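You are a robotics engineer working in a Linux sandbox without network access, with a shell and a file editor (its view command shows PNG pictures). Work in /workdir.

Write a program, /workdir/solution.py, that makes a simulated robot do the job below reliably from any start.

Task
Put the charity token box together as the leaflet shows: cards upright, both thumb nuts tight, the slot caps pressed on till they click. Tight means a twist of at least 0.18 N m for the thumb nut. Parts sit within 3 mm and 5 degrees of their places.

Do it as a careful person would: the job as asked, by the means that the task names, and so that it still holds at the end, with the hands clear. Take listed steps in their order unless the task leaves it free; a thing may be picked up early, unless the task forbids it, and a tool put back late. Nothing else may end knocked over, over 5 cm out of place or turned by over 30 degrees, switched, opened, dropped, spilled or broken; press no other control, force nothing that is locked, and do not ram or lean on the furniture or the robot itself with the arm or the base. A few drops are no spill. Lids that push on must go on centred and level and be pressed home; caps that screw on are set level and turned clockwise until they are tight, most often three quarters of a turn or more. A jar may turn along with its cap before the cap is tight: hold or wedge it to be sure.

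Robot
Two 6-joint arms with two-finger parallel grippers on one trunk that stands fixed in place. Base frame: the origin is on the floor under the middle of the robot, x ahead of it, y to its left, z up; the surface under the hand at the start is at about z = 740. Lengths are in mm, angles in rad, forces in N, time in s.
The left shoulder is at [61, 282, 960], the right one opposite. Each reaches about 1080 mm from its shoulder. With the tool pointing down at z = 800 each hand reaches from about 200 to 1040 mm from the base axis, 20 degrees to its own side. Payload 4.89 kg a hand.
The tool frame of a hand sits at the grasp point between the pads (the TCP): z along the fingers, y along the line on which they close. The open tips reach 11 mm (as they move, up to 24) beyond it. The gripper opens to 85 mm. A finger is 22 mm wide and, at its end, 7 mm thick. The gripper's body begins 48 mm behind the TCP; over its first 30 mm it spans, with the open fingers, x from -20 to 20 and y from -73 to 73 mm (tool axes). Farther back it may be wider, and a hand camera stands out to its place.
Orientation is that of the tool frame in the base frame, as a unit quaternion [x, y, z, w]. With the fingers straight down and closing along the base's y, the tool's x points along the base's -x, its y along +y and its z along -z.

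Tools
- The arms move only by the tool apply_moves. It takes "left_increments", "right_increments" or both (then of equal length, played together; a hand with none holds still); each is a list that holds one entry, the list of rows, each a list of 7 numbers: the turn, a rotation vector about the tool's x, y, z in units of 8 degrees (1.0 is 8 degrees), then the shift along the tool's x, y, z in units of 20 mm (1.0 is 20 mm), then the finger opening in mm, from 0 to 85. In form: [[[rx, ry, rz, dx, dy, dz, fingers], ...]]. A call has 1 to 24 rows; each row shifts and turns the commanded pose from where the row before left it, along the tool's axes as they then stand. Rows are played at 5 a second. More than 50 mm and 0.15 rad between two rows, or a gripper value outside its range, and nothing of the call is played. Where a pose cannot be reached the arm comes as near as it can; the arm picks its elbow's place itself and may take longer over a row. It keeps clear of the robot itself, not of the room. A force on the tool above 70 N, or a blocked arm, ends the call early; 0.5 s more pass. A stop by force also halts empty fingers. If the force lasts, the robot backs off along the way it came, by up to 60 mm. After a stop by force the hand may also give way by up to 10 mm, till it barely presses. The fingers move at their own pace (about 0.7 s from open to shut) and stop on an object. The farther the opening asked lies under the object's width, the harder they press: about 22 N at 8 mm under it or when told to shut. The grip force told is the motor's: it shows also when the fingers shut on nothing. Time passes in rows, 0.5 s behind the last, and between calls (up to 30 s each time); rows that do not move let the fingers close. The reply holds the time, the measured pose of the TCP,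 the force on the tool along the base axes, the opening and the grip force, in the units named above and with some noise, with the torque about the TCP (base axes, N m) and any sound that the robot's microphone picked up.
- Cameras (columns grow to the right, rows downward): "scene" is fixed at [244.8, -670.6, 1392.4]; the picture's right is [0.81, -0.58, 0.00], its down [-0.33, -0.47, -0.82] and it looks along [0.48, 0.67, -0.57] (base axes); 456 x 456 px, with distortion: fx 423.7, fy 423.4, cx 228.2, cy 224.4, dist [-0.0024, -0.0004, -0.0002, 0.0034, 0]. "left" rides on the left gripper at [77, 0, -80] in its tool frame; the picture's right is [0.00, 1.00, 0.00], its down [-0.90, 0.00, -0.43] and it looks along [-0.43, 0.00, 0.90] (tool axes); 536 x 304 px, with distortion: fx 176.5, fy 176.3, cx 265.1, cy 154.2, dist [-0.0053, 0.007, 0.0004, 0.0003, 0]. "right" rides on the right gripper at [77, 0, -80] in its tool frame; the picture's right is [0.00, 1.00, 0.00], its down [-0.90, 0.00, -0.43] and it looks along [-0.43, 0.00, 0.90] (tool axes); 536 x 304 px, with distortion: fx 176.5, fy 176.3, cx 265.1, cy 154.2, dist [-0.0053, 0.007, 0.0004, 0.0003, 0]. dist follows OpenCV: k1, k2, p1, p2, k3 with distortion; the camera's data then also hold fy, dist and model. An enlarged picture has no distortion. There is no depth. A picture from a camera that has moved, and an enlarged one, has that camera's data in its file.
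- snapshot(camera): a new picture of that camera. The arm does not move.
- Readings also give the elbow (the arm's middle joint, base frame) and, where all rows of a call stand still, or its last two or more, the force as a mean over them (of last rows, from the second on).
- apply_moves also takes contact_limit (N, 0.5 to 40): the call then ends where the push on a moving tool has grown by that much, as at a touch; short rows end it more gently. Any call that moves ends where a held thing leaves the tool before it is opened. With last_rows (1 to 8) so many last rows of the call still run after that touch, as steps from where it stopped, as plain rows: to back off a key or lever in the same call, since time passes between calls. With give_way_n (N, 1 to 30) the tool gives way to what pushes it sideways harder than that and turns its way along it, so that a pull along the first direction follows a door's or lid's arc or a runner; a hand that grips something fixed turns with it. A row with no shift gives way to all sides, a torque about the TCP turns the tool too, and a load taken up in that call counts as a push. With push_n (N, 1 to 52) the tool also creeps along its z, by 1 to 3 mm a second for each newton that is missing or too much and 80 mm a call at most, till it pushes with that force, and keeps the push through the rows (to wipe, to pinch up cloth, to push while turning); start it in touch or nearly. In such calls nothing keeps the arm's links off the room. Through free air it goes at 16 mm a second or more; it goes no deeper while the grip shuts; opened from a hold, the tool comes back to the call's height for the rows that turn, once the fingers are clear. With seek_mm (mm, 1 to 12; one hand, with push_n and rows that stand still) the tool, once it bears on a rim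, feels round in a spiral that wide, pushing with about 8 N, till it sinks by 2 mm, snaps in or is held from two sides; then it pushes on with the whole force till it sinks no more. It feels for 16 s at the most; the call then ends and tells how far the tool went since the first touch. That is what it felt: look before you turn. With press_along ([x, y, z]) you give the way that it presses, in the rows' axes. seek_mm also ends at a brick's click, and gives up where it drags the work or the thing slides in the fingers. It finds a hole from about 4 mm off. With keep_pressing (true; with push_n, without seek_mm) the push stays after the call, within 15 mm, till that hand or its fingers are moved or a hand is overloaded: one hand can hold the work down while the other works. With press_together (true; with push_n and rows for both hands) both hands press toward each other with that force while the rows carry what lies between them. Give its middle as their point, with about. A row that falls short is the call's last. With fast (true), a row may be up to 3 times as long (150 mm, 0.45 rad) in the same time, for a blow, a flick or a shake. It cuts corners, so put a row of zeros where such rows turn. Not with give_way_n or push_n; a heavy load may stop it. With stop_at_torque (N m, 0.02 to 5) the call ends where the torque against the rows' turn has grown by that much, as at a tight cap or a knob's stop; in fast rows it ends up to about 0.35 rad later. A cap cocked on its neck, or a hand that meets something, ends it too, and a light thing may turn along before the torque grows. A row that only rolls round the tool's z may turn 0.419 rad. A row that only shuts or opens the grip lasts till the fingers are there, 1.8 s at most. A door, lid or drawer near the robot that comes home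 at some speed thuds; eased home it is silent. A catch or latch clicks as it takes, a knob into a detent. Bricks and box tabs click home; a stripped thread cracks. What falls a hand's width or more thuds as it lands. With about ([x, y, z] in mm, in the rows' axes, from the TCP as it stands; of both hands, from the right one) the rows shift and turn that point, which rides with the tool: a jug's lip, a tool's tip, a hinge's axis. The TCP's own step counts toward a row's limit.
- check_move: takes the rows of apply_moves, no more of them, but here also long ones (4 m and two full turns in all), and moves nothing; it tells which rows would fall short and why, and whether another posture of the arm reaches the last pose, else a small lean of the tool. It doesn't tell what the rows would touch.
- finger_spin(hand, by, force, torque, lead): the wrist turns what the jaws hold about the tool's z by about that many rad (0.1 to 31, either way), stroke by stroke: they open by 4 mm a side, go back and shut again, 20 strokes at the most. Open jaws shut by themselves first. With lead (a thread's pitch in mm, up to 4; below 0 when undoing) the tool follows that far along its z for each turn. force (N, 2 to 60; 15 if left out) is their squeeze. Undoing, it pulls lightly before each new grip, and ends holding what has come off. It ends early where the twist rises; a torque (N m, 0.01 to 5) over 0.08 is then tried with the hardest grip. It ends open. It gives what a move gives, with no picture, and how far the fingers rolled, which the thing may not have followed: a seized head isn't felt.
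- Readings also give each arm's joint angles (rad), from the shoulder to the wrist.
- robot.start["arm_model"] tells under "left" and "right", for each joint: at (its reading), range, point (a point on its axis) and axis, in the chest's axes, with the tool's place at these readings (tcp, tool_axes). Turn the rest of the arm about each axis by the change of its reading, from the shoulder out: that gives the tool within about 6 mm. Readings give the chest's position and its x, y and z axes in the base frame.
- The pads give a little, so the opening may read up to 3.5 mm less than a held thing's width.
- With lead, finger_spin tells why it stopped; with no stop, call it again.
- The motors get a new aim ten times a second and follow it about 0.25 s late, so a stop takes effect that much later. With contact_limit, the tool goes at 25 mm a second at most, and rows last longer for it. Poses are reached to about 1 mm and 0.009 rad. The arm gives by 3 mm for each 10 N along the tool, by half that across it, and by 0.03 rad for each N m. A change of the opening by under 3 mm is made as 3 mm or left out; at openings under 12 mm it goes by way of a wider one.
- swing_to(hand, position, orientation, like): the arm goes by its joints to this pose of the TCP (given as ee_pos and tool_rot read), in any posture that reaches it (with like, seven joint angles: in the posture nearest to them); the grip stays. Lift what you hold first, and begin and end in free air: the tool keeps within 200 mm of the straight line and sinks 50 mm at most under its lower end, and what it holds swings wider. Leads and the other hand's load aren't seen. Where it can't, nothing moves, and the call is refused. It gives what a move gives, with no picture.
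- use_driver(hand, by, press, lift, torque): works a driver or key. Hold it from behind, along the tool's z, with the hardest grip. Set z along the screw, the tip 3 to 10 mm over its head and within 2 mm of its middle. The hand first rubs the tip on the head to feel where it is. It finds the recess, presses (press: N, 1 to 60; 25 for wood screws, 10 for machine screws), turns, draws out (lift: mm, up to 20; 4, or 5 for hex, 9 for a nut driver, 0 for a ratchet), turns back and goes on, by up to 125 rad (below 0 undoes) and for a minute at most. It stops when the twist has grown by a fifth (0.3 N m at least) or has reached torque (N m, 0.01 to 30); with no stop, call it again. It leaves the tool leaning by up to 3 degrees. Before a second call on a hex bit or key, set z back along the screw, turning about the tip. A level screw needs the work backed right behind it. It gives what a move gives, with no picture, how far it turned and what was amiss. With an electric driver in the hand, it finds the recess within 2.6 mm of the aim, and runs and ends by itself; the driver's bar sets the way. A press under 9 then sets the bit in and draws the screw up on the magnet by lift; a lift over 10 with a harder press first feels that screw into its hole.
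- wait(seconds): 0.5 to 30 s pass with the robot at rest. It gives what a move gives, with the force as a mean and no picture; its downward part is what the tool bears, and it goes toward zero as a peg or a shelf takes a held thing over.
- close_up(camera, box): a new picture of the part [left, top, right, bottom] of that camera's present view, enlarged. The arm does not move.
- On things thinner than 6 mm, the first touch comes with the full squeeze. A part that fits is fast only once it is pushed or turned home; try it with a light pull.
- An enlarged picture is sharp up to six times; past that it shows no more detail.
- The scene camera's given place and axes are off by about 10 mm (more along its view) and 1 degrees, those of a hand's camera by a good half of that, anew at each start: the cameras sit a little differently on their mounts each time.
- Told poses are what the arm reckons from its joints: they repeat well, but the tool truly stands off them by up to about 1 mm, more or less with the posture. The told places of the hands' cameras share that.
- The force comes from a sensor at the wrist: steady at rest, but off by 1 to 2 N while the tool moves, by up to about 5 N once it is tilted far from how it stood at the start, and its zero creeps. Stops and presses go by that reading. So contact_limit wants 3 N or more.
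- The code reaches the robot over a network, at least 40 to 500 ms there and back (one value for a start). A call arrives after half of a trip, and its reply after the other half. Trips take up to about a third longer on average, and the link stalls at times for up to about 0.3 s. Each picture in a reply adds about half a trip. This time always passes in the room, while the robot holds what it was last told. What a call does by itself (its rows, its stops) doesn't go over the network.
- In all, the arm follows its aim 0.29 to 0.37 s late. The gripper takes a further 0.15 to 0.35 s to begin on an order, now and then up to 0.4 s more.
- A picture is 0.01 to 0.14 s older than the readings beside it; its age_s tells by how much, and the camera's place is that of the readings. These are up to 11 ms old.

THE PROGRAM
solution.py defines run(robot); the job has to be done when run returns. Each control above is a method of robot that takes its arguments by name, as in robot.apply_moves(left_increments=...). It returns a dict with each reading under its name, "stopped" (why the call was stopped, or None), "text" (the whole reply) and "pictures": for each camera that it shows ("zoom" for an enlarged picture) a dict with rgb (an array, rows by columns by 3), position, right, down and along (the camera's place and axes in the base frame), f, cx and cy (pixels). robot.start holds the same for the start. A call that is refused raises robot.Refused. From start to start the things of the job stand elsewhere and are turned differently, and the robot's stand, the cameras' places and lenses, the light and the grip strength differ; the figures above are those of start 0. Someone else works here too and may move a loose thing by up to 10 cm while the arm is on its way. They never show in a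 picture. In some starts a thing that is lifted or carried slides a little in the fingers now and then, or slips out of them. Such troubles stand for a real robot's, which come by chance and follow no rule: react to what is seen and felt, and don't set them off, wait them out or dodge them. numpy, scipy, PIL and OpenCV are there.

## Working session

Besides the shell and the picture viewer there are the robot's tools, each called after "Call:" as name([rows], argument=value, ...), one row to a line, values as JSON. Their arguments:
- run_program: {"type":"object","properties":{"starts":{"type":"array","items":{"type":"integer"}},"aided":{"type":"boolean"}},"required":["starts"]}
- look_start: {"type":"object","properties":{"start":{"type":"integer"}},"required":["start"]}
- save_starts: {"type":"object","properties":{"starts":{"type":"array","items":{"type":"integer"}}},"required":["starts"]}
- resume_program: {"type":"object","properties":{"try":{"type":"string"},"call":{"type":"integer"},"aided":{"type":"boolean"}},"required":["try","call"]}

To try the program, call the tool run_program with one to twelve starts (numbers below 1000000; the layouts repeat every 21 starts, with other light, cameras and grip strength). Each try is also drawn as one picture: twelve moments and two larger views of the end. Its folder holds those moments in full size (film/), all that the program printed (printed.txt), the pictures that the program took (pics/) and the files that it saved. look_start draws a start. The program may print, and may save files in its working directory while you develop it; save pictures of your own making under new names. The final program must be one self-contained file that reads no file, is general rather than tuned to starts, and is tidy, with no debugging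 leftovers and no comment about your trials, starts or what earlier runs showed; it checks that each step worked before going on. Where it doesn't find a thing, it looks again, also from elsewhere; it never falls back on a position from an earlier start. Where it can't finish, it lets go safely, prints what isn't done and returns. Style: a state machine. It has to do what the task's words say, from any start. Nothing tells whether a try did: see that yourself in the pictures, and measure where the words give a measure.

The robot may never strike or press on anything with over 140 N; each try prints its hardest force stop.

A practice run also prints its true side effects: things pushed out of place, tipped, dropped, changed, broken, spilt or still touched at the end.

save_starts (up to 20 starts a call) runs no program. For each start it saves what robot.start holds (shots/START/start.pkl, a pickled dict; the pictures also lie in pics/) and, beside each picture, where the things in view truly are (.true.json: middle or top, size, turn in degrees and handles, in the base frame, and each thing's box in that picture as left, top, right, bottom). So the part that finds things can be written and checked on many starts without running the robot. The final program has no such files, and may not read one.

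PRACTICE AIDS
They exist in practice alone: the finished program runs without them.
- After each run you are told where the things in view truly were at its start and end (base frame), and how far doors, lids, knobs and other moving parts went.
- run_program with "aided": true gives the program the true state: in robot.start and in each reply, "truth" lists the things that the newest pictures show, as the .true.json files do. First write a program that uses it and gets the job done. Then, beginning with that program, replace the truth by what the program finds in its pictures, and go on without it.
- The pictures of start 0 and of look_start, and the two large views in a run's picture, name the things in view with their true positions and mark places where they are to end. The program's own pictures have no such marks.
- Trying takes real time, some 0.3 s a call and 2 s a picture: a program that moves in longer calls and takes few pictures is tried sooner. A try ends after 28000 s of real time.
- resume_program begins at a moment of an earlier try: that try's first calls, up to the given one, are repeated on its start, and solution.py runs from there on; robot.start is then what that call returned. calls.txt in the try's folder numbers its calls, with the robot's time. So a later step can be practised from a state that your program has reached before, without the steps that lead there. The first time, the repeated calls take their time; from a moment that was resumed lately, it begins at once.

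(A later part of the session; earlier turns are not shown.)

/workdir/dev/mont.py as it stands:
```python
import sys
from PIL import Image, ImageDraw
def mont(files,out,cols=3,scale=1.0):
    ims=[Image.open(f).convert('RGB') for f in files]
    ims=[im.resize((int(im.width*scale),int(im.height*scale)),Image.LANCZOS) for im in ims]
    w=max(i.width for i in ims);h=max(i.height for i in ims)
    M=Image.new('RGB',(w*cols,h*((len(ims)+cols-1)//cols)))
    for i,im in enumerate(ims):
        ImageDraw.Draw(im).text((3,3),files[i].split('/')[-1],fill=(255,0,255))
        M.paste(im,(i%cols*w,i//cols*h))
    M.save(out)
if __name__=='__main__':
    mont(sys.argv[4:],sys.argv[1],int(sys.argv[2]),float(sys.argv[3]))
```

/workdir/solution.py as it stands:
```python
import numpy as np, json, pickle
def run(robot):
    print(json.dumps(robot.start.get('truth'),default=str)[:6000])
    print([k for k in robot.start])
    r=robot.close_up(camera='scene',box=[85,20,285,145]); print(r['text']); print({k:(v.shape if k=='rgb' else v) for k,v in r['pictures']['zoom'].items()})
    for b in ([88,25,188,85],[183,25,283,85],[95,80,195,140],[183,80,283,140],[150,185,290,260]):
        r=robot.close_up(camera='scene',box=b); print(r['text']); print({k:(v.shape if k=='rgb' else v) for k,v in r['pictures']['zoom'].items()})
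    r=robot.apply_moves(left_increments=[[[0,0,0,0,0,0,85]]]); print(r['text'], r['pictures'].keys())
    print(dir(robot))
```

View /workdir/view/a.png

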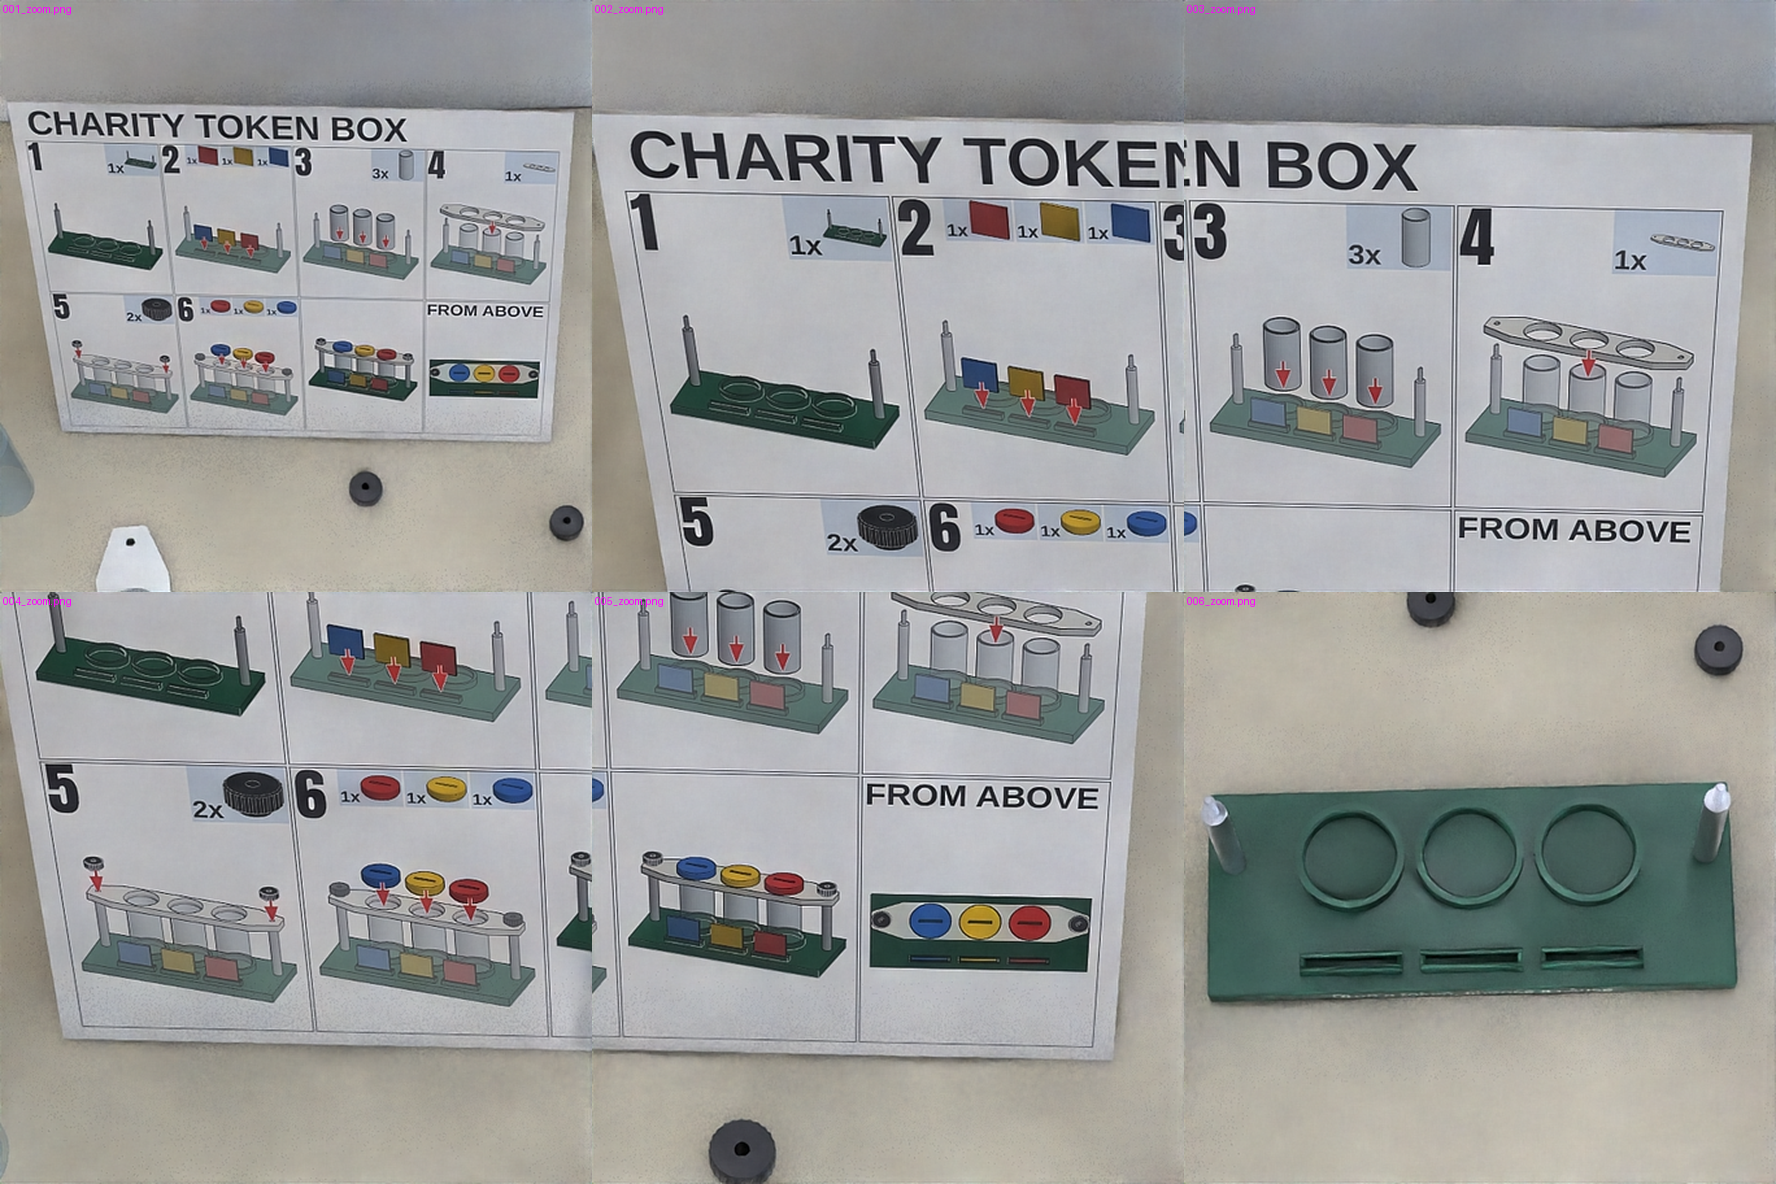

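Call:
save_starts(starts=[21,22,23,24,25,26,27,28,29,30,31,32,33,34,35,36,37,38,39,40])

```text
shots/21: start.pkl, pics/000_scene.true.json, pics/000_right.true.json, pics/000_left.true.json
shots/22: start.pkl, pics/000_scene.true.json, pics/000_right.true.json, pics/000_left.true.json
shots/23: start.pkl, pics/000_scene.true.json, pics/000_right.true.json, pics/000_left.true.json
shots/24: start.pkl, pics/000_scene.true.json, pics/000_right.true.json, pics/000_left.true.json
shots/25: start.pkl, pics/000_scene.true.json, pics/000_right.true.json, pics/000_left.true.json
shots/26: start.pkl, pics/000_scene.true.json, pics/000_right.true.json, pics/000_left.true.json
shots/27: start.pkl, pics/000_scene.true.json, pics/000_right.true.json, pics/000_left.true.json
shots/28: start.pkl, pics/000_scene.true.json, pics/000_right.true.json, pics/000_left.true.json
shots/29: start.pkl, pics/000_scene.true.json, pics/000_right.true.json, pics/000_left.true.json
shots/30: start.pkl, pics/000_scene.true.json, pics/000_right.true.json, pics/000_left.true.json
shots/31: start.pkl, pics/000_scene.true.json, pics/000_right.true.json, pics/000_left.true.json
shots/32: start.pkl, pics/000_scene.true.json, pics/000_right.true.json, pics/000_left.true.json
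shots/33: start.pkl, pics/000_scene.true.json, pics/000_right.true.json, pics/000_left.true.json
shots/34: start.pkl, pics/000_scene.true.json, pics/000_right.true.json, pics/000_left.true.json
shots/35: start.pkl, pics/000_scene.true.json, pics/000_right.true.json, pics/000_left.true.json
shots/36: start.pkl, pics/000_scene.true.json, pics/000_right.true.json, pics/000_left.true.json
shots/37: start.pkl, pics/000_scene.true.json, pics/000_right.true.json, pics/000_left.true.json
shots/38: start.pkl, pics/000_scene.true.json, pics/000_right.true.json, pics/000_left.true.json
shots/39: start.pkl, pics/000_scene.true.json, pics/000_right.true.json, pics/000_left.true.json
shots/40: start.pkl, pics/000_scene.true.json, pics/000_right.true.json, pics/000_left.true.json
```

```bash
cd /workdir; cat > dev/tab2.py <<'E'
import pickle,json,glob,numpy as np
from PIL import Image, ImageDraw
for s in range(20):
    th={}
    for ss in (s,s+21):
      for c in ['scene','left','right']:
        for t in json.load(open(f'shots/{ss}/pics/000_{c}.true.json'))['things']:
            th[(t['name'],tuple(t['centre']))]=t
    out=[]
    for k in sorted(th):
        t=th[k]; x,y,_=t['centre']; d=min(np.hypot(x-60,y-420),np.hypot(x-60,y+420))
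        n=t['name'].replace('token ','').replace('cause ','').replace('slot ','').replace('thumb ','').replace('box ','').replace('top ','').replace('yellow ','Y').replace('blue ','B').replace('red ','R').replace('card rack','rack')
        if n in('Rcard','Ycard','rack'): continue
        out.append(f"{n}({x:.0f},{y:.0f}{','+str(int(t['yaw'])) if n in('Bcard','base','plate') else ''}){'*%d'%d if d>900 else ''}")
    print(s,' '.join(out))
ims=[Image.fromarray(pickle.load(open(f'shots/{s}/start.pkl','rb'))['pictures']['scene']['rgb']) for s in list(range(12,20))+[21,22,23,24]]
M=Image.new('RGB',(456*4,456*3))
for i,im in enumerate(ims): M.paste(im,(i%4*456,i//4*456))
M.save(f'view/scenes1.png')
E
python3 dev/tab2.py
```

```text
0 Bcard(950,-248,28)*906 Bcap(725,-210) Rcap(769,-434) nut(691,-64) nut(842,-332) base(797,7,-90) tube(716,369) tube(791,441) tube(913,356) plate(773,216,-3) Ycap(933,-121)*922
1 Bcard(842,-199,-10) Bcap(921,-262) Rcap(774,-331) nut(634,-202) nut(691,-341) base(819,48,-97) tube(819,375) tube(1006,352)*948 tube(1065,437)*1005 plate(868,246,-5) Ycap(860,-395)
2 Bcard(917,-129,-21)*905 Bcap(909,-310) Rcap(808,-130) nut(703,-212) nut(935,-10)*966 base(797,115,-84) tube(639,517) tube(800,422) tube(857,510) plate(754,312,7) Ycap(684,75)
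3 Bcard(846,-315,-35) Bcap(954,-113)*945 Rcap(721,-346) nut(640,-390) nut(700,-215) base(826,-34,-92) tube(761,257) tube(790,352) tube(931,276) plate(803,171,0) Ycap(696,-130)
4 Bcard(912,-317,-7) Bcap(815,-324) Rcap(821,-431) nut(668,-41) nut(911,-476) base(790,-33,-89) tube(648,85) tube(689,266) tube(797,236) plate(918,73,-81)*925 Ycap(655,-358)
5 Bcard(859,-71,2) Bcap(780,-239) Rcap(981,102)*974 nut(767,-5) nut(961,302)*908 base(831,208,-85) tube(696,596) tube(942,530) tube(956,370) plate(688,341,91) Ycap(1039,-167)*1011
6 Bcard(863,-187,-1) Bcap(715,-236) Rcap(850,-357) nut(642,-274) nut(925,-61)*936 base(793,44,-92) tube(610,330) tube(713,407) tube(805,309) plate(943,140,-77)*926 Ycap(709,-331)
7 Bcard(825,-302,-26) Bcap(696,-509) Rcap(1012,-38)*1025 nut(695,-126) nut(933,-175)*906 base(836,-60,-96) tube(710,25) tube(814,390) tube(1045,290)*993 plate(843,192,-1) Ycap(900,-528)
8 Bcard(892,-200,18) Bcard(892,-199,18) Bcap(730,-264) Rcap(693,-133) nut(991,-61)*997 nut(1034,106)*1023 base(856,95,-93) tube(783,412) tube(901,452) tube(1061,413)*1001 tube(1061,414)*1001 plate(866,303,1) plate(866,304,1) Ycap(904,-349)
9 Bcard(831,-261,-34) Bcap(804,-415) Rcap(995,-174)*966 nut(763,-67) nut(912,-310) tube(834,293) tube(869,423) tube(1004,31)*1021 plate(903,181,-2) Ycap(720,-299)
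10 Bcard(825,-77,21) Bcap(928,93)*927 Rcap(963,-174)*935 nut(674,-94) nut(988,-30)*1006 base(785,161,-88) tube(653,468) tube(714,586) tube(963,465)*904 plate(865,387,2) Ycap(638,125)
11 Bcard(833,-213,-14) Bcap(962,-331)*906 Bcap(963,-330)*907 Rcap(710,-222) nut(673,175) nut(963,-46)*977 base(815,25,-90) tube(698,311) tube(719,406) tube(719,407) tube(857,435) tube(858,435) plate(859,229,1) Ycap(811,-466) Ycap(811,-465)
12 Bcard(752,-255,17) Bcap(927,-424) Rcap(607,-301) nut(626,-80) nut(897,-111) base(789,-15,-97) tube(672,76) tube(868,242) tube(927,124)*916 plate(672,288,98) Ycap(614,-173)
13 Bcard(890,-172,6) Bcap(659,-56) Rcap(863,-299) nut(635,-145) nut(950,-64)*958 base(775,85,-89) tube(621,369) tube(630,208) tube(731,466) plate(838,337,-7) Ycap(779,-351)
14 Bcard(830,-193,-10) Bcap(703,-319) Rcap(648,-29) nut(730,-260) nut(731,-260) nut(912,84)*915 base(794,54,-96) tube(749,413) tube(791,498) tube(991,467)*932 tube(992,467)*933 plate(884,277,-15) Ycap(919,-112)*912
15 Bcard(918,-288,3) Bcap(764,-449) Rcap(760,15) nut(710,-235) nut(746,-182) tube(835,309) tube(870,399) tube(1056,397)*996 plate(886,205,1) Ycap(834,-235)
16 Bcard(828,-223,9) Bcap(750,-324) Rcap(1005,-289)*954 nut(682,-330) nut(685,-165) base(786,11,-87) tube(646,159) tube(690,372) tube(738,289) plate(952,154,100)*930 Ycap(671,-461)
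17 Bcard(780,-281,2) Bcap(688,-120) Rcap(987,-168)*960 nut(641,-334) nut(972,23)*994 base(826,18,-95) tube(709,101) tube(922,332) tube(1093,248)*1047 plate(845,223,-5) Ycap(872,-243)
18 Bcard(790,-255,6) Bcap(806,-446) Rcap(685,-25) nut(708,-102) nut(1005,-178)*975 base(821,-27,-89) tube(778,434) tube(1000,-50)*1010 tube(1019,243)*975 plate(797,219,10) Ycap(920,-307)
19 Bcard(938,-193,-8)*906 Bcap(796,-328) Rcap(676,-174) nut(638,-252) nut(706,19) base(820,59,-96) tube(714,419) tube(723,252) tube(902,307) plate(1008,157,-101)*983 Ycap(850,-206)
```

View /workdir/view/scenes1.png

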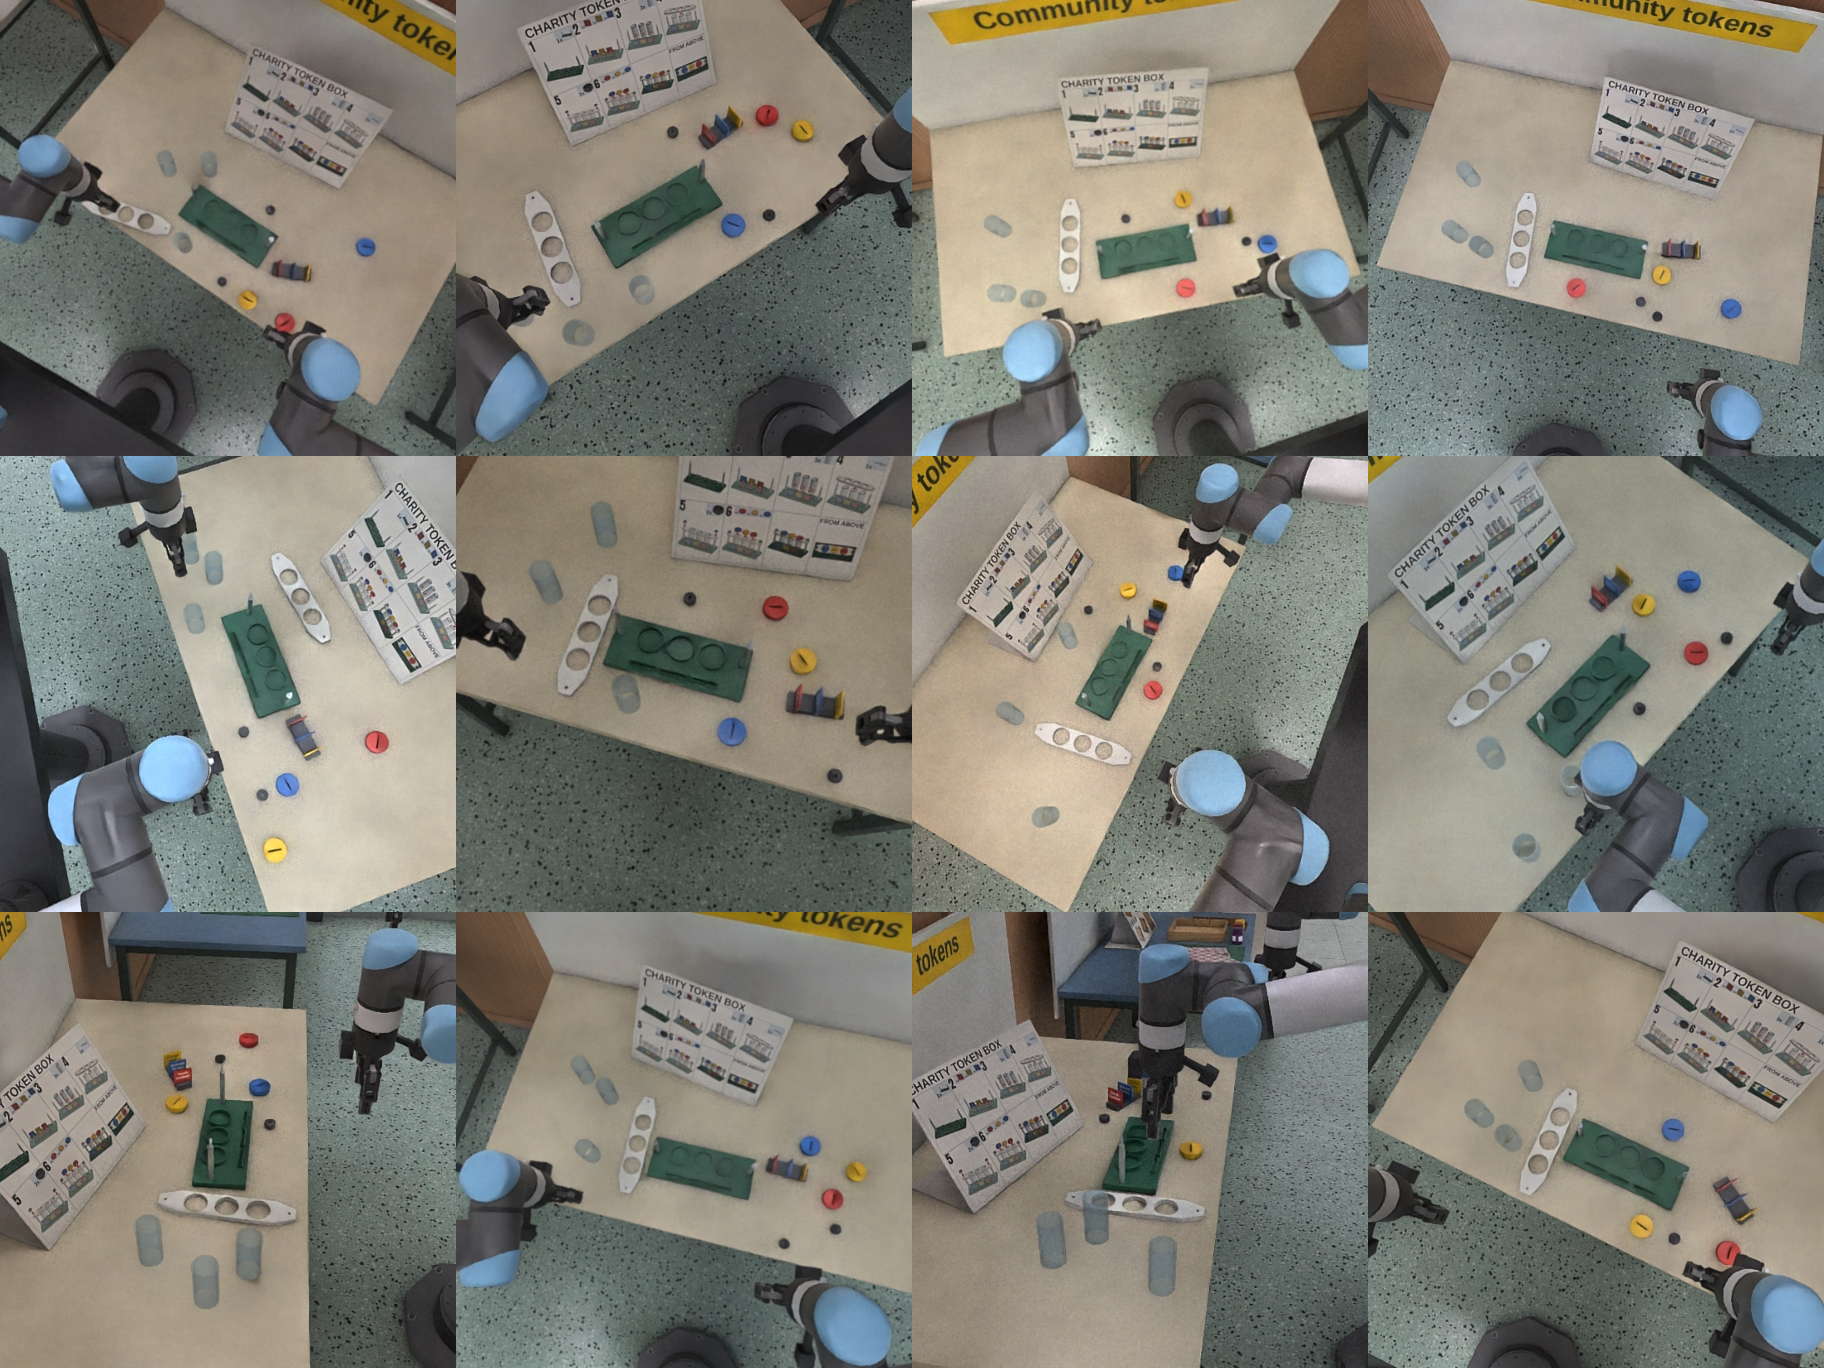

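```bash
cd /workdir; cat > dev/xlib.py <<'E'
import numpy as np, json, pickle, cv2
from scipy.spatial.transform import Rotation as Rot
np.set_printoptions(precision=2,suppress=True,linewidth=160)
DOWN=np.diag([-1.,1,-1])
def rz(a): return Rot.from_euler('z',a).as_matrix()
def ry(a): return Rot.from_euler('y',a).as_matrix()
def rx(a): return Rot.from_euler('x',a).as_matrix()
def tool(yaw=0,lean=0): return rz(np.radians(yaw))@ry(-np.radians(lean))@DOWN
class X:
    def __init__(s,robot):
        s.r=robot; s.last=robot.start; s.open={h:robot.start[h+'_opening'] for h in('left','right')}; s.n=0; s.truth=robot.start.get('truth')
    def pose(s,h): return np.array(s.last[h+'_ee_pos']),Rot.from_quat(s.last[h+'_tool_rot']).as_matrix()
    def call(s,name,**k):
        r=getattr(s.r,name)(**k); s.n+=1
        if 'left_ee_pos' in r: s.last=r
        if r.get('truth'): s.truth=r['truth']
        return r
    def rows(s,h,p,R,op,step=45):
        p0,R0=s.pose(h); rv=Rot.from_matrix(R0.T@R).as_rotvec()
        n=int(max(1,np.ceil(np.linalg.norm(p-p0)/step),np.ceil(np.linalg.norm(rv)/0.14)))
        rows=[];Rc=R0
        for i in range(n):
            d=Rc.T@(p-p0)/n
            rows.append([*(rv/n/np.radians(8)),*(d/20),op]); Rc=Rc@Rot.from_rotvec(rv/n).as_matrix()
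        return [[float(v) for v in r] for r in rows]
    def go(s,h,p=None,R=None,op=None,step=45,v=False,**k):
        p0,R0=s.pose(h)
        p=p0 if p is None else np.array(p,float); R=R0 if R is None else R
        if op is not None: s.open[h]=op
        rows=s.rows(h,p,R,min(85,s.open[h]),step)
        for i in range(0,len(rows),24):
            r=s.call('apply_moves',**{h+'_increments':[rows[i:i+24]]},**k)
            if r['stopped']: break
        p1,R1=s.pose(h)
        print(s.n,'go',h,p,'err',p1-p,np.degrees(Rot.from_matrix(R1@R.T).as_rotvec()),'op',r[h+'_opening'],'F',r[h+'_force'],'stop',r['stopped'],'t',r['time_s'])
        if v or r['stopped']: print('   ',s.extra(r))
        return r
    def extra(s,r):
        return ' | '.join(l for l in r['text'].split('\n') if not any(l.startswith(k) for k in('time_s','left_','right_','chest')))
    def snap(s,c):
        r=s.call('snapshot',camera=c); s.pic=r['pictures'][c]; return s.pic
    def zoom(s,c,P,half,pic=None):
        if c=='scene': pic=s.r.start['pictures']['scene']; C=pic['position']; Rc=np.array([pic['right'],pic['down'],pic['along']])
        else:
            pic=s.r.start['pictures'][c]; p,R=s.pose(c); C=p+R@[77,0,-80]; Rc=np.array([[0,1,0],[-.9026,0,-.4305],[-.4305,0,.9026]])@R.T
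        q=Rc@(np.array(P)-C); u=pic['cx']+pic['f']*q[0]/q[2]; v=pic['cy']+pic['f']*q[1]/q[2]; hv=pic['f']*half/q[2]
        H,W=pic['rgb'].shape[:2]; hu=hv*W/H
        box=[int(max(0,u-hu)),int(max(0,v-hv)),int(min(W,u+hu)),int(min(H,v+hv))]
        r=s.call('close_up',camera=c,box=box); z=r['pictures']['zoom']
        print(s.n,'zoom',c,box,z['rgb'].shape,z['f'],z['cx'],z['cy'])
        return z
    def things(s,name): return [t for t in s.truth if name in t['name']]
E
cat > dev/x1.py <<'E'
def run(robot):
    x=X(robot); T=x.truth
    get=lambda n:[t for t in T if n in t['name']]
    b=np.array(get('base')[0]['centre']); b[2]=755
    x.go('right',[700,-300,1000],tool())
    x.go('left',[700,300,1000],tool())
    c=np.array(get('blue cause')[0]['centre'])
    x.go('right',[c[0]-20,c[1],900],tool(-10)); x.snap('right'); x.zoom('right',c,70)
    x.go('right',[c[0],c[1]-80,880],tool(80,20)); x.zoom('right',c,70)
    x.go('right',[c[0],c[1],980],tool(0,0))
    x.go('right',[c[0]-20,c[1]+90,960],tool(-100,0)); x.zoom('right',c,70)
    x.go('right',[c[0]-50,c[1],960],tool(0,0))
    c=np.array(get('red slot')[0]['centre'])
    x.go('right',[c[0]-30,c[1],830],tool(0,0)); x.zoom('right',c,40)
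    c=np.array(get('nut')[0]['centre'])
    x.go('right',[c[0]-30,c[1],830],tool(0,0)); x.zoom('right',c,30)
    x.go('right',[c[0]+10,c[1],790],tool(0,25)); x.zoom('right',c,30)
    x.go('right',[600,-300,1000],tool())
    x.go('left',[b[0],b[1],940],tool()); x.snap('left'); x.zoom('left',b,110); x.zoom('left',b,50); x.zoom('left',b+[30,138,100],40)
    x.go('left',[b[0]-80,b[1],870],tool(0,20)); x.zoom('left',b+[0,0,40],110)
    x.go('left',[b[0]-80,b[1],980],tool(0,0))
    c=np.array(get('plate')[0]['centre'])
    x.go('left',[c[0],c[1],950],tool(0,0))
    x.go('left',[c[0],c[1],930],tool(90,0)); x.zoom('left',c,110); x.zoom('left',c+[-120,0,0],40)
    c=np.array(sorted(get('tube'),key=lambda t:t['centre'][0])[0]['centre'])
    x.go('left',[c[0]-10,c[1],930],tool(0,0)); x.snap('left'); x.zoom('left',c,70)
    x.go('left',[c[0]-10,c[1],1000],tool(0,0))
    x.go('right',[650,-150,950],tool(90,60))
    x.go('left',[650,200,1000],tool(90,0),op=85); p=x.pose('left')[0]
    x.zoom('right',p+[0,0,80],160)
    x.go('left',[650,200,1000],tool(0,0),op=85); x.zoom('right',p+[0,0,80],160)
    x.go('left',[650,200,1000],tool(90,0),op=0);x.zoom('right',p+[0,0,80],160); x.snap('left')
E
cat dev/xlib.py dev/x1.py > solution.py
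```

```text
(no output)
```

Call:
run_program(starts=[1], aided=true)

```text
start 1: the program ran to its end; ended at 58 s after 42 calls; force stops 0; side effects: none; picture: runs/005_start1/film.png
truly, at the start (base frame, mm): token tube middle [1065.0, 437.0, 791.0], turned 173.0 degrees; token tube middle [819.0, 375.0, 791.0], turned -89.0 degrees; token tube middle [1006.0, 352.0, 791.0], turned -36.0 degrees; top plate middle [868.0, 246.0, 746.0], turned -5.0 degrees; blue cause card middle [842.0, -199.0, 770.0], turned -10.0 degrees; yellow cause card middle [835.0, -240.0, 770.0], turned -10.0 degrees; red cause card middle [849.0, -157.0, 770.0], turned -10.0 degrees; thumb nut middle [691.0, -341.0, 748.0], turned 69.0 degrees; thumb nut middle [634.0, -202.0, 748.0], turned -136.0 degrees; blue slot cap middle [921.0, -262.0, 749.0], turned 177.0 degrees; yellow slot cap middle [860.0, -395.0, 749.0], turned 32.0 degrees; red slot cap middle [774.0, -331.0, 749.0], turned -4.0 degrees; token box base middle [819.0, 48.0, 809.0], turned -97.0 degrees; card rack middle [842.0, -199.0, 748.0], turned -100.0 degrees
truly, at the end (base frame, mm): token tube middle [1065.0, 437.0, 791.0], turned 173.0 degrees; token tube middle [819.0, 375.0, 791.0], turned -89.0 degrees; token tube middle [1006.0, 352.0, 791.0], turned -36.0 degrees; top plate middle [868.0, 246.0, 746.0], turned -5.0 degrees; blue cause card middle [842.0, -199.0, 770.0], turned -10.0 degrees; yellow cause card middle [835.0, -240.0, 770.0], turned -10.0 degrees; red cause card middle [849.0, -157.0, 770.0], turned -10.0 degrees; thumb nut middle [634.0, -202.0, 748.0], turned -136.0 degrees; blue slot cap middle [921.0, -262.0, 749.0], turned 177.0 degrees; yellow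 slot cap middle [860.0, -395.0, 749.0], turned 32.0 degrees; red slot cap middle [774.0, -331.0, 749.0], turned -4.0 degrees; card rack middle [842.0, -199.0, 748.0], turned -100.0 degrees; token box base middle [819.0, 48.0, 809.0], turned -97.0 degrees
[-0.11 -0.23 -0.11] op 85.1 F [0.6, -0.8, -0.4] stop None t 20.5
13 zoom right [200, 142, 330, 215] (306, 536, 3) 727.0 268.4 52.9
14 go right [ 661. -341.  830.] err [0.5 0.3 0.2] [-0.11 -0.34 -0.11] op 85.1 F [0.4, -0.4, 0.2] stop None t 21.9
15 zoom right [216, 150, 313, 205] (306, 536, 3) 974.7 271.2 24.1
16 go right [ 701. -341.  790.] err [-0.5 -0.1 -0.4] [-0.05  0.51  0.22] op 85.1 F [1.3, 1.9, 0.0] stop None t 23.7
17 zoom right [190, 107, 340, 192] (306, 536, 3) 630.1 268.3 170.0
18 go right [ 600. -300. 1000.] err [-0.4  0.3 -0.4] [ 0.23 -0.23  0.11] op 85.1 F [0.4, -0.3, -0.3] stop None t 25.9
19 go left [819.  48. 940.] err [0.5 1.  0.7] [0. 0. 0.] op 85.1 F [0.0, 0.1, 0.2] stop None t 29.0
21 zoom left [138, 53, 389, 196] (306, 536, 3) 376.6 271.5 216.6
22 zoom left [207, 92, 321, 157] (306, 536, 3) 829.3 273.2 292.9
23 zoom left [325, 140, 452, 212] (306, 536, 3) 749.3 -254.5 60.6
24 go left [739.  48. 870.] err [-0.1  0.   0.8] [-0.13 -0.04  0.09] op 85.1 F [0.1, 0.2, 0.7] stop None t 31.3
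25 zoom left [106, 94, 423, 274] (306, 536, 3) 298.5 269.1 102.6
26 go left [739.  48. 980.] err [-0.2 -1.4 -0.5] [ 0.11 -0.23 -0.23] op 85.1 F [0.0, 0.0, -0.5] stop None t 33.7
27 go left [868. 246. 950.] err [-1.2  0.4 -0.5] [-0.23  0.34  0.23] op 85.1 F [0.0, -0.4, 0.2] stop None t 35.7
28 go left [868. 246. 930.] err [ 0.6  0.3 -0.2] [ 0.16 -0.   -0.16] op 85.1 F [0.1, -0.1, 0.2] stop None t 38.9
29 zoom left [139, 53, 391, 196] (306, 536, 3) 375.0 268.3 216.4
30 zoom left [297, 98, 389, 150] (306, 536, 3) 1027.7 -185.6 329.2
31 go left [809. 375. 930.] err [0.  0.2 0.5] [-0.23 -0.11  0.11] op 85.1 F [0.0, -0.4, 0.0] stop None t 42.5
33 zoom left [172, 89, 357, 194] (306, 536, 3) 510.7 269.7 190.1
34 go left [ 809.  375. 1000.] err [-0.2 -0.3 -0.7] [ 0.34  0.11 -0.34] op 85.1 F [0.2, 0.3, -0.5] stop None t 44.1
35 go right [ 650. -150.  950.] err [ 1.1 -0.4 -0.3] [-0.2  -0.13 -0.26] op 85.1 F [-1.7, 1.2, -0.2] stop None t 47.5
36 go left [ 650.  200. 1000.] err [ 0.8 -1.1  0.6] [ 0.16 -0.32  0.32] op 85.1 F [0.6, 0.3, -0.1] stop None t 50.7
37 zoom right [153, 167, 378, 295] (306, 536, 3) 419.9 267.1 -29.9
38 go left [ 650.  200. 1000.] err [0.6 0.6 0.1] [-0.11  0.34  0.  ] op 85.1 F [0.5, -0.2, 0.2] stop None t 54.1
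39 zoom right [153, 167, 378, 295] (306, 536, 3) 419.9 267.1 -29.9
40 go left [ 650.  200. 1000.] err [-0.4 -0.9  0.4] [0. 0. 0.] op 0.0 F [0.0, 0.0, 0.3] stop None t 57.5
41 zoom right [153, 167, 378, 295] (306, 536, 3) 419.9 267.1 -29.9
```

```bash
cd /workdir; ls runs/005_start1/pics/*.png | xargs -n1 basename | tr '\n' ' '; F=$(ls runs/005_start1/pics/*.png | grep -v /000_); python3 dev/mont.py view/a.png 3 1.2 $(echo $F | cut -d' ' -f1-12);  python3 dev/mont.py view/b.png 3 1.2 $(echo $F | cut -d' ' -f13-24)
```

```text
000_left.png 000_right.png 000_scene.png 004_right.png 006_zoom.png 008_zoom.png 012_zoom.png 016_zoom.png 018_zoom.png 020_zoom.png 025_left.png 026_zoom.png 027_zoom.png 028_zoom.png 030_zoom.png 035_zoom.png 036_zoom.png 039_left.png 040_zoom.png 045_zoom.png 047_zoom.png 050_zoom.png 051_left.png 
```

View /workdir/view/a.png

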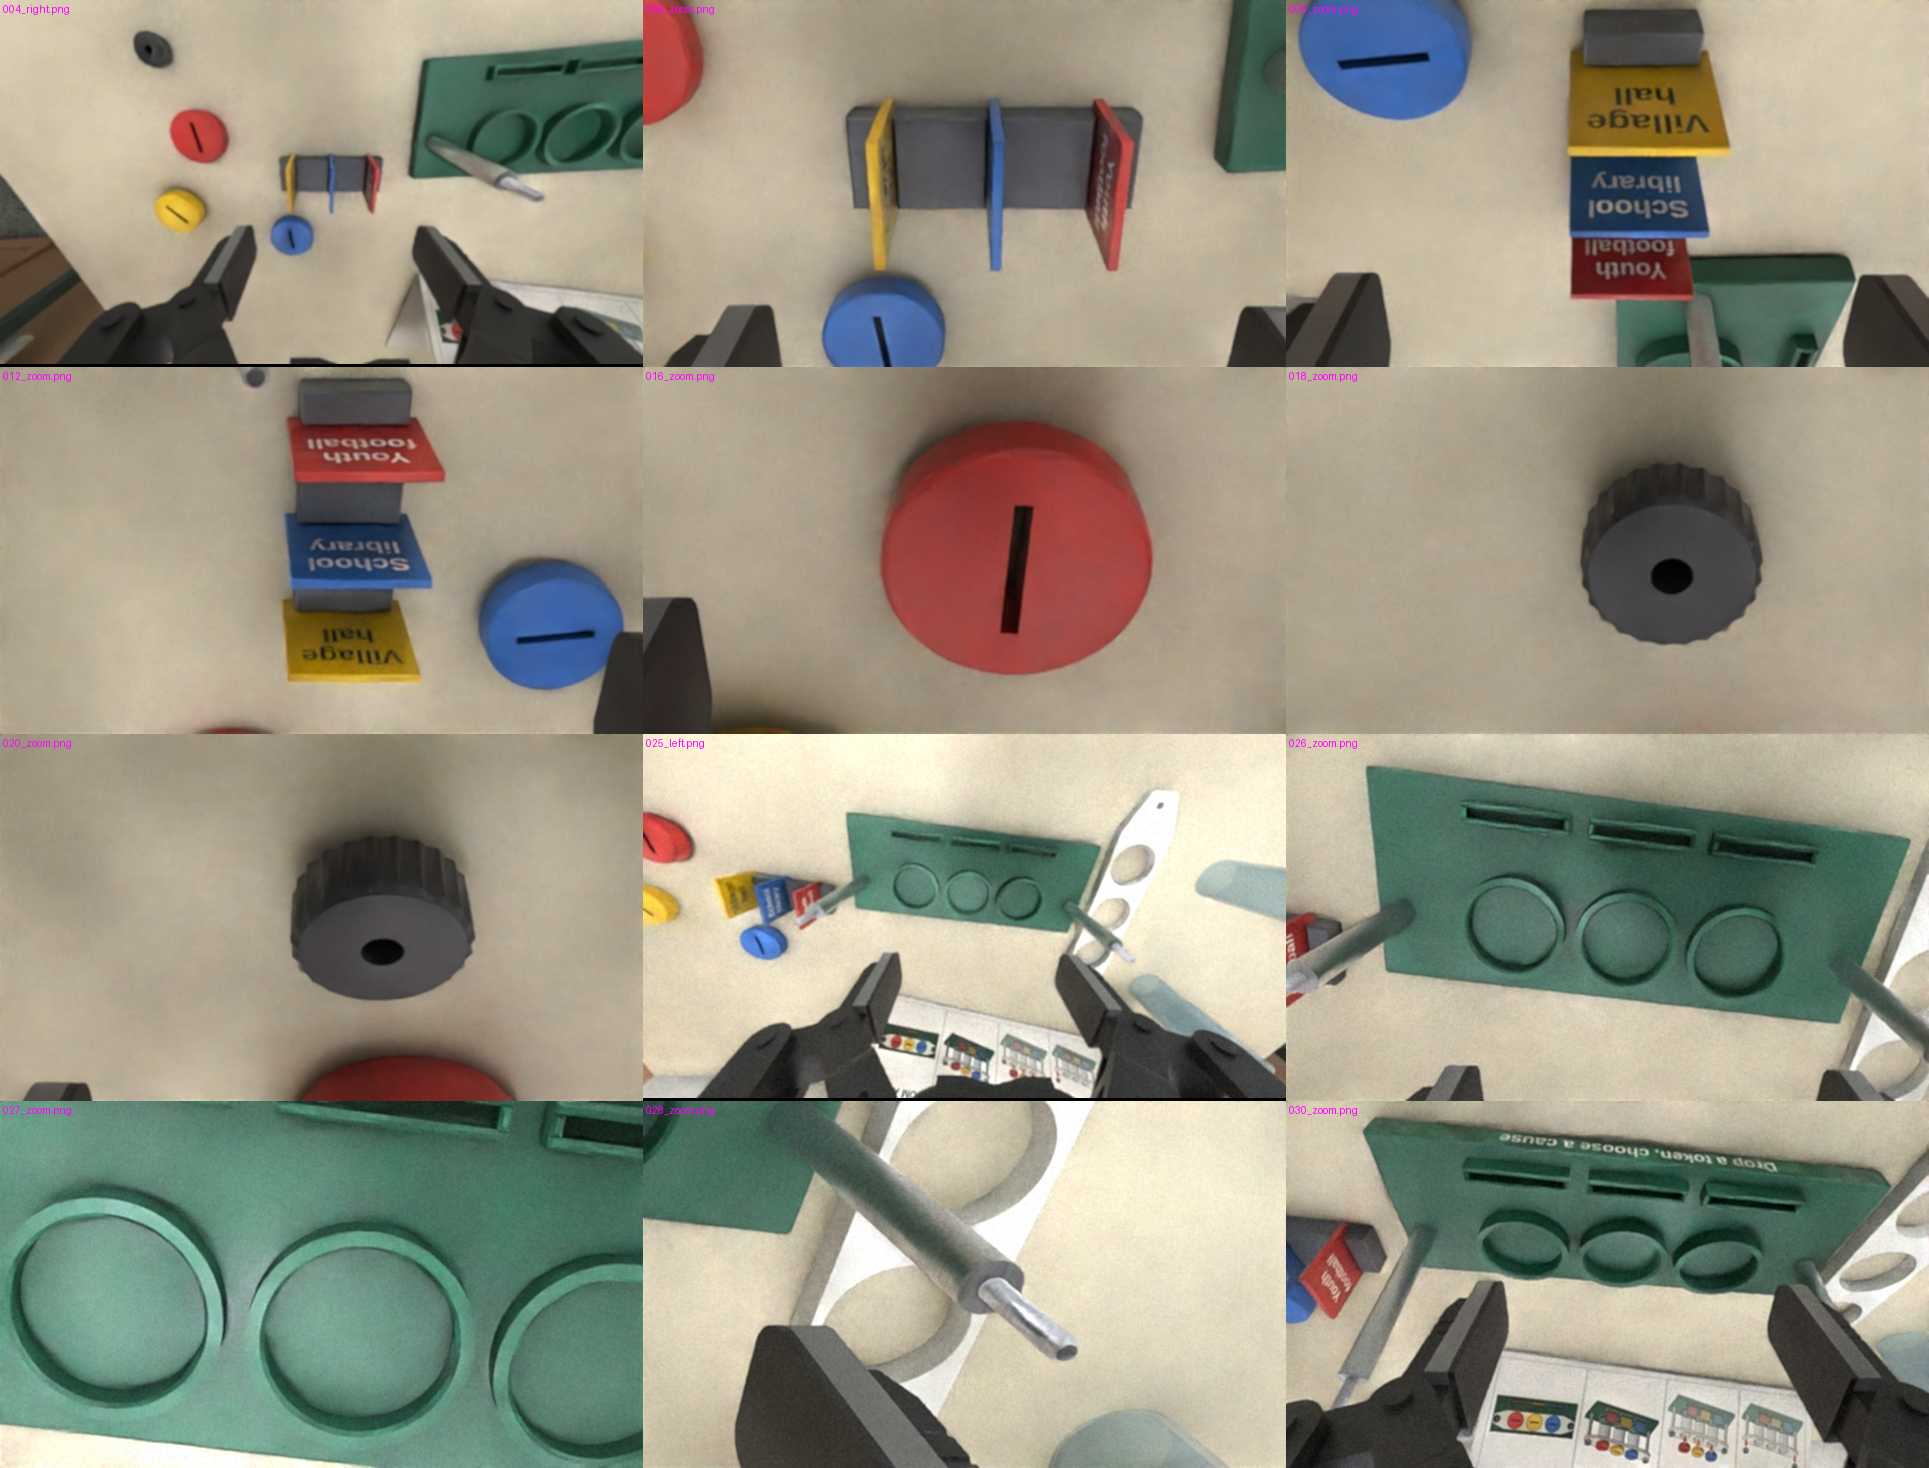

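View /workdir/view/b.png

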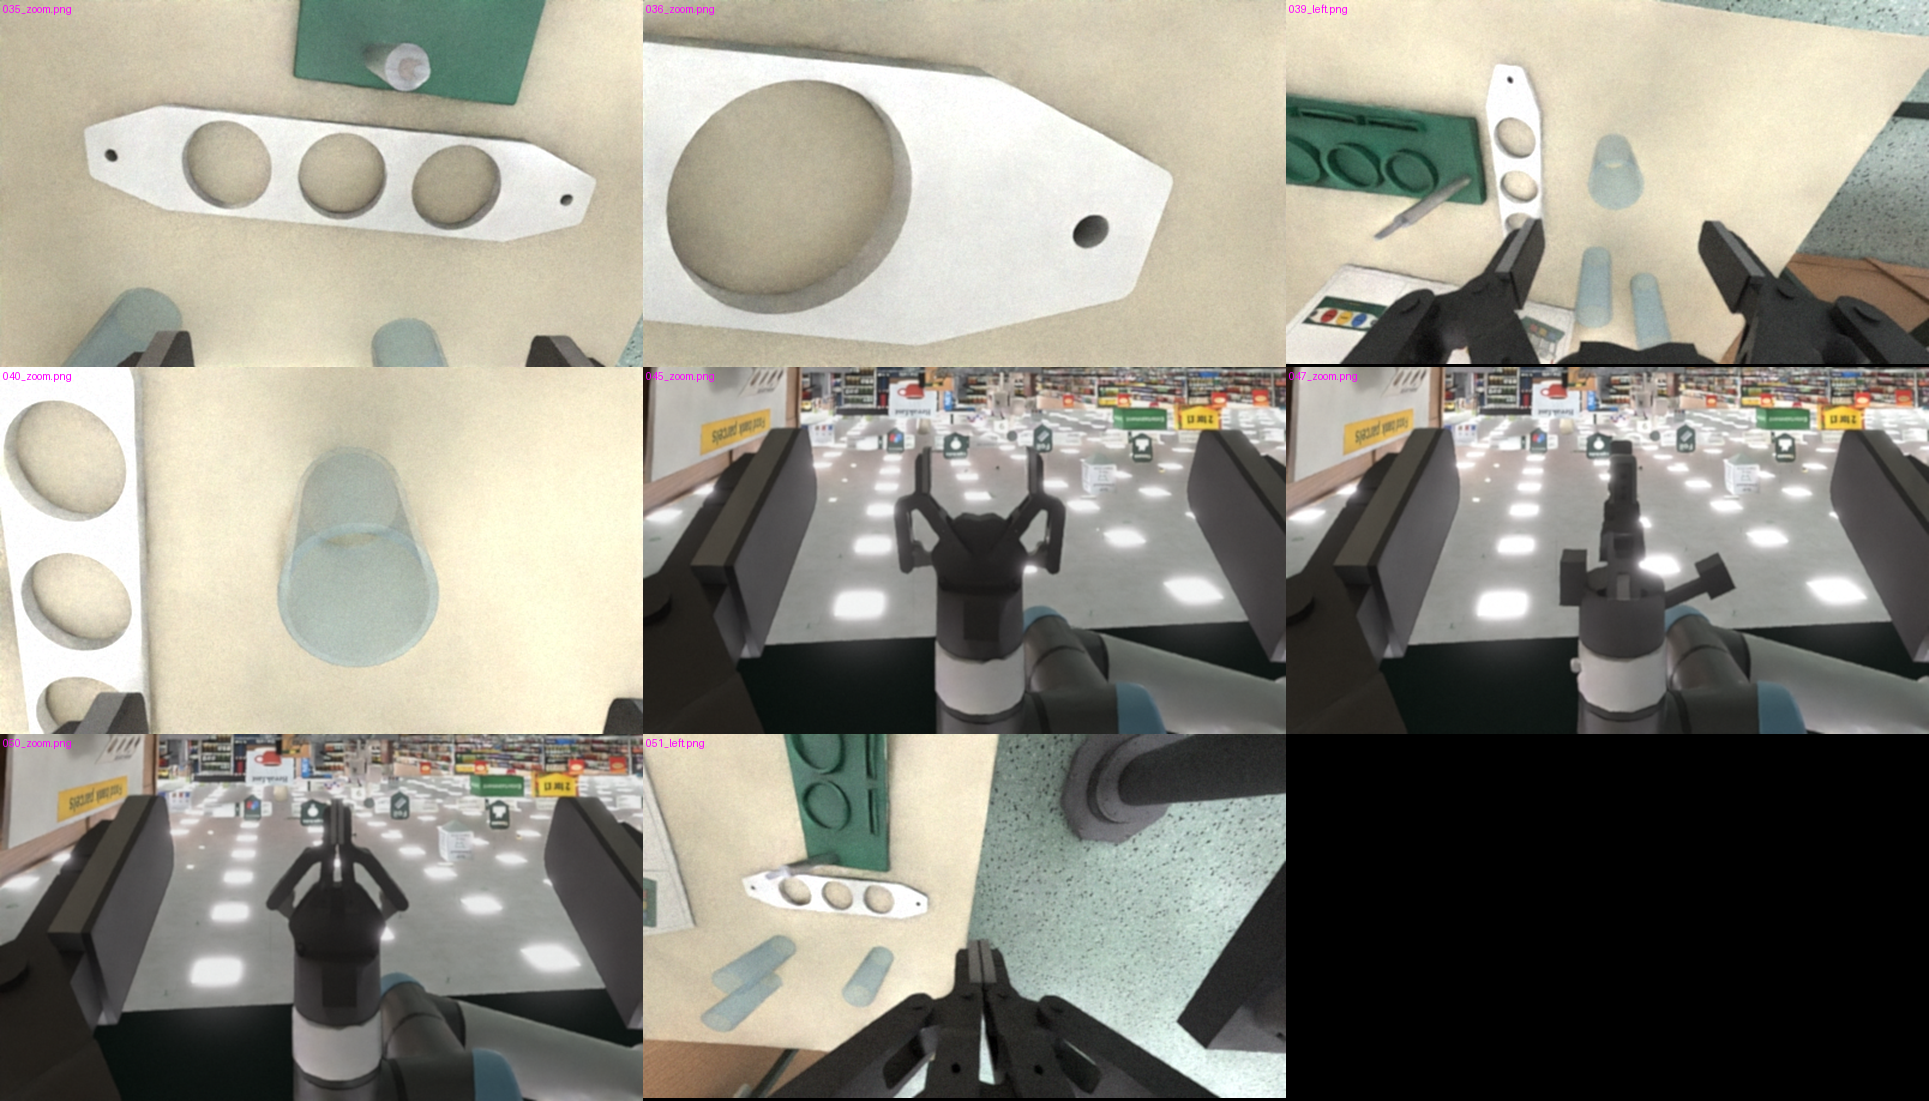

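```bash
cd /workdir; cat > dev/x2.py <<'E'
def run(robot):
    x=X(robot); T=x.truth
    get=lambda n:[t for t in T if n in t['name']]
    h='left'
    pc,Rc=x.pose(h)
    def step(rows,**k):
        nonlocal pc,Rc
        for r in rows:
            pc=pc+Rc@(np.array(r[3:6])*20); Rc=Rc@Rot.from_rotvec(np.array(r[:3])*np.radians(8)).as_matrix()
        p0,R0=x.pose(h)
        r=x.call('apply_moves',left_increments=[rows],**k); p,R=x.pose(h)
        print('rows',len(rows),np.array(rows[0]),'moved',R0.T@(p-p0),np.degrees(Rot.from_matrix(R0.T@R).as_rotvec()),'vs cmd',p-pc,np.degrees(Rot.from_matrix(R@Rc.T).as_rotvec()),r['time_s'],r['left_force'])
    Z=[0,0,0,0,0,0,85]
    step([Z]); step([[0,0,0,-2,0,0,85]]*5); step([Z]); step([Z]*5)
    for d in (0.1,0.1,0.2,0.2,0.5,0.5,-0.5,-0.5,-0.2,-0.2,1,-1): step([[0,0,0,d/20,0,0,85]])
    for d in (0.2,0.2,0.5,-0.5,-0.2,-0.2,1,-1): step([[0,0,0,0,d/20,0,85]])
    for d in (0.1,0.1,0.3,-0.3,-0.1,-0.1): step([[0,0,d/8,0,0,0,85]])
    step([[0,0,0,0,-2,0,85]]*5); step([Z]); step([[0,0,0,0,2,0,85]]*5+[Z,Z]); step([Z])
    step([[0,0,0,0,0,1,85]]*2+[Z,Z]); step([[0,0,0,0,0,-1,85]]*2+[Z,Z])
    print(x.call('check_move',left_increments=[[[0,0,0,-15,0,0,85]]])['text'])
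    print(x.call('wait',seconds=0.5)['text'])
E
cat dev/xlib.py dev/x2.py > solution.py
```

```text
(no output)
```

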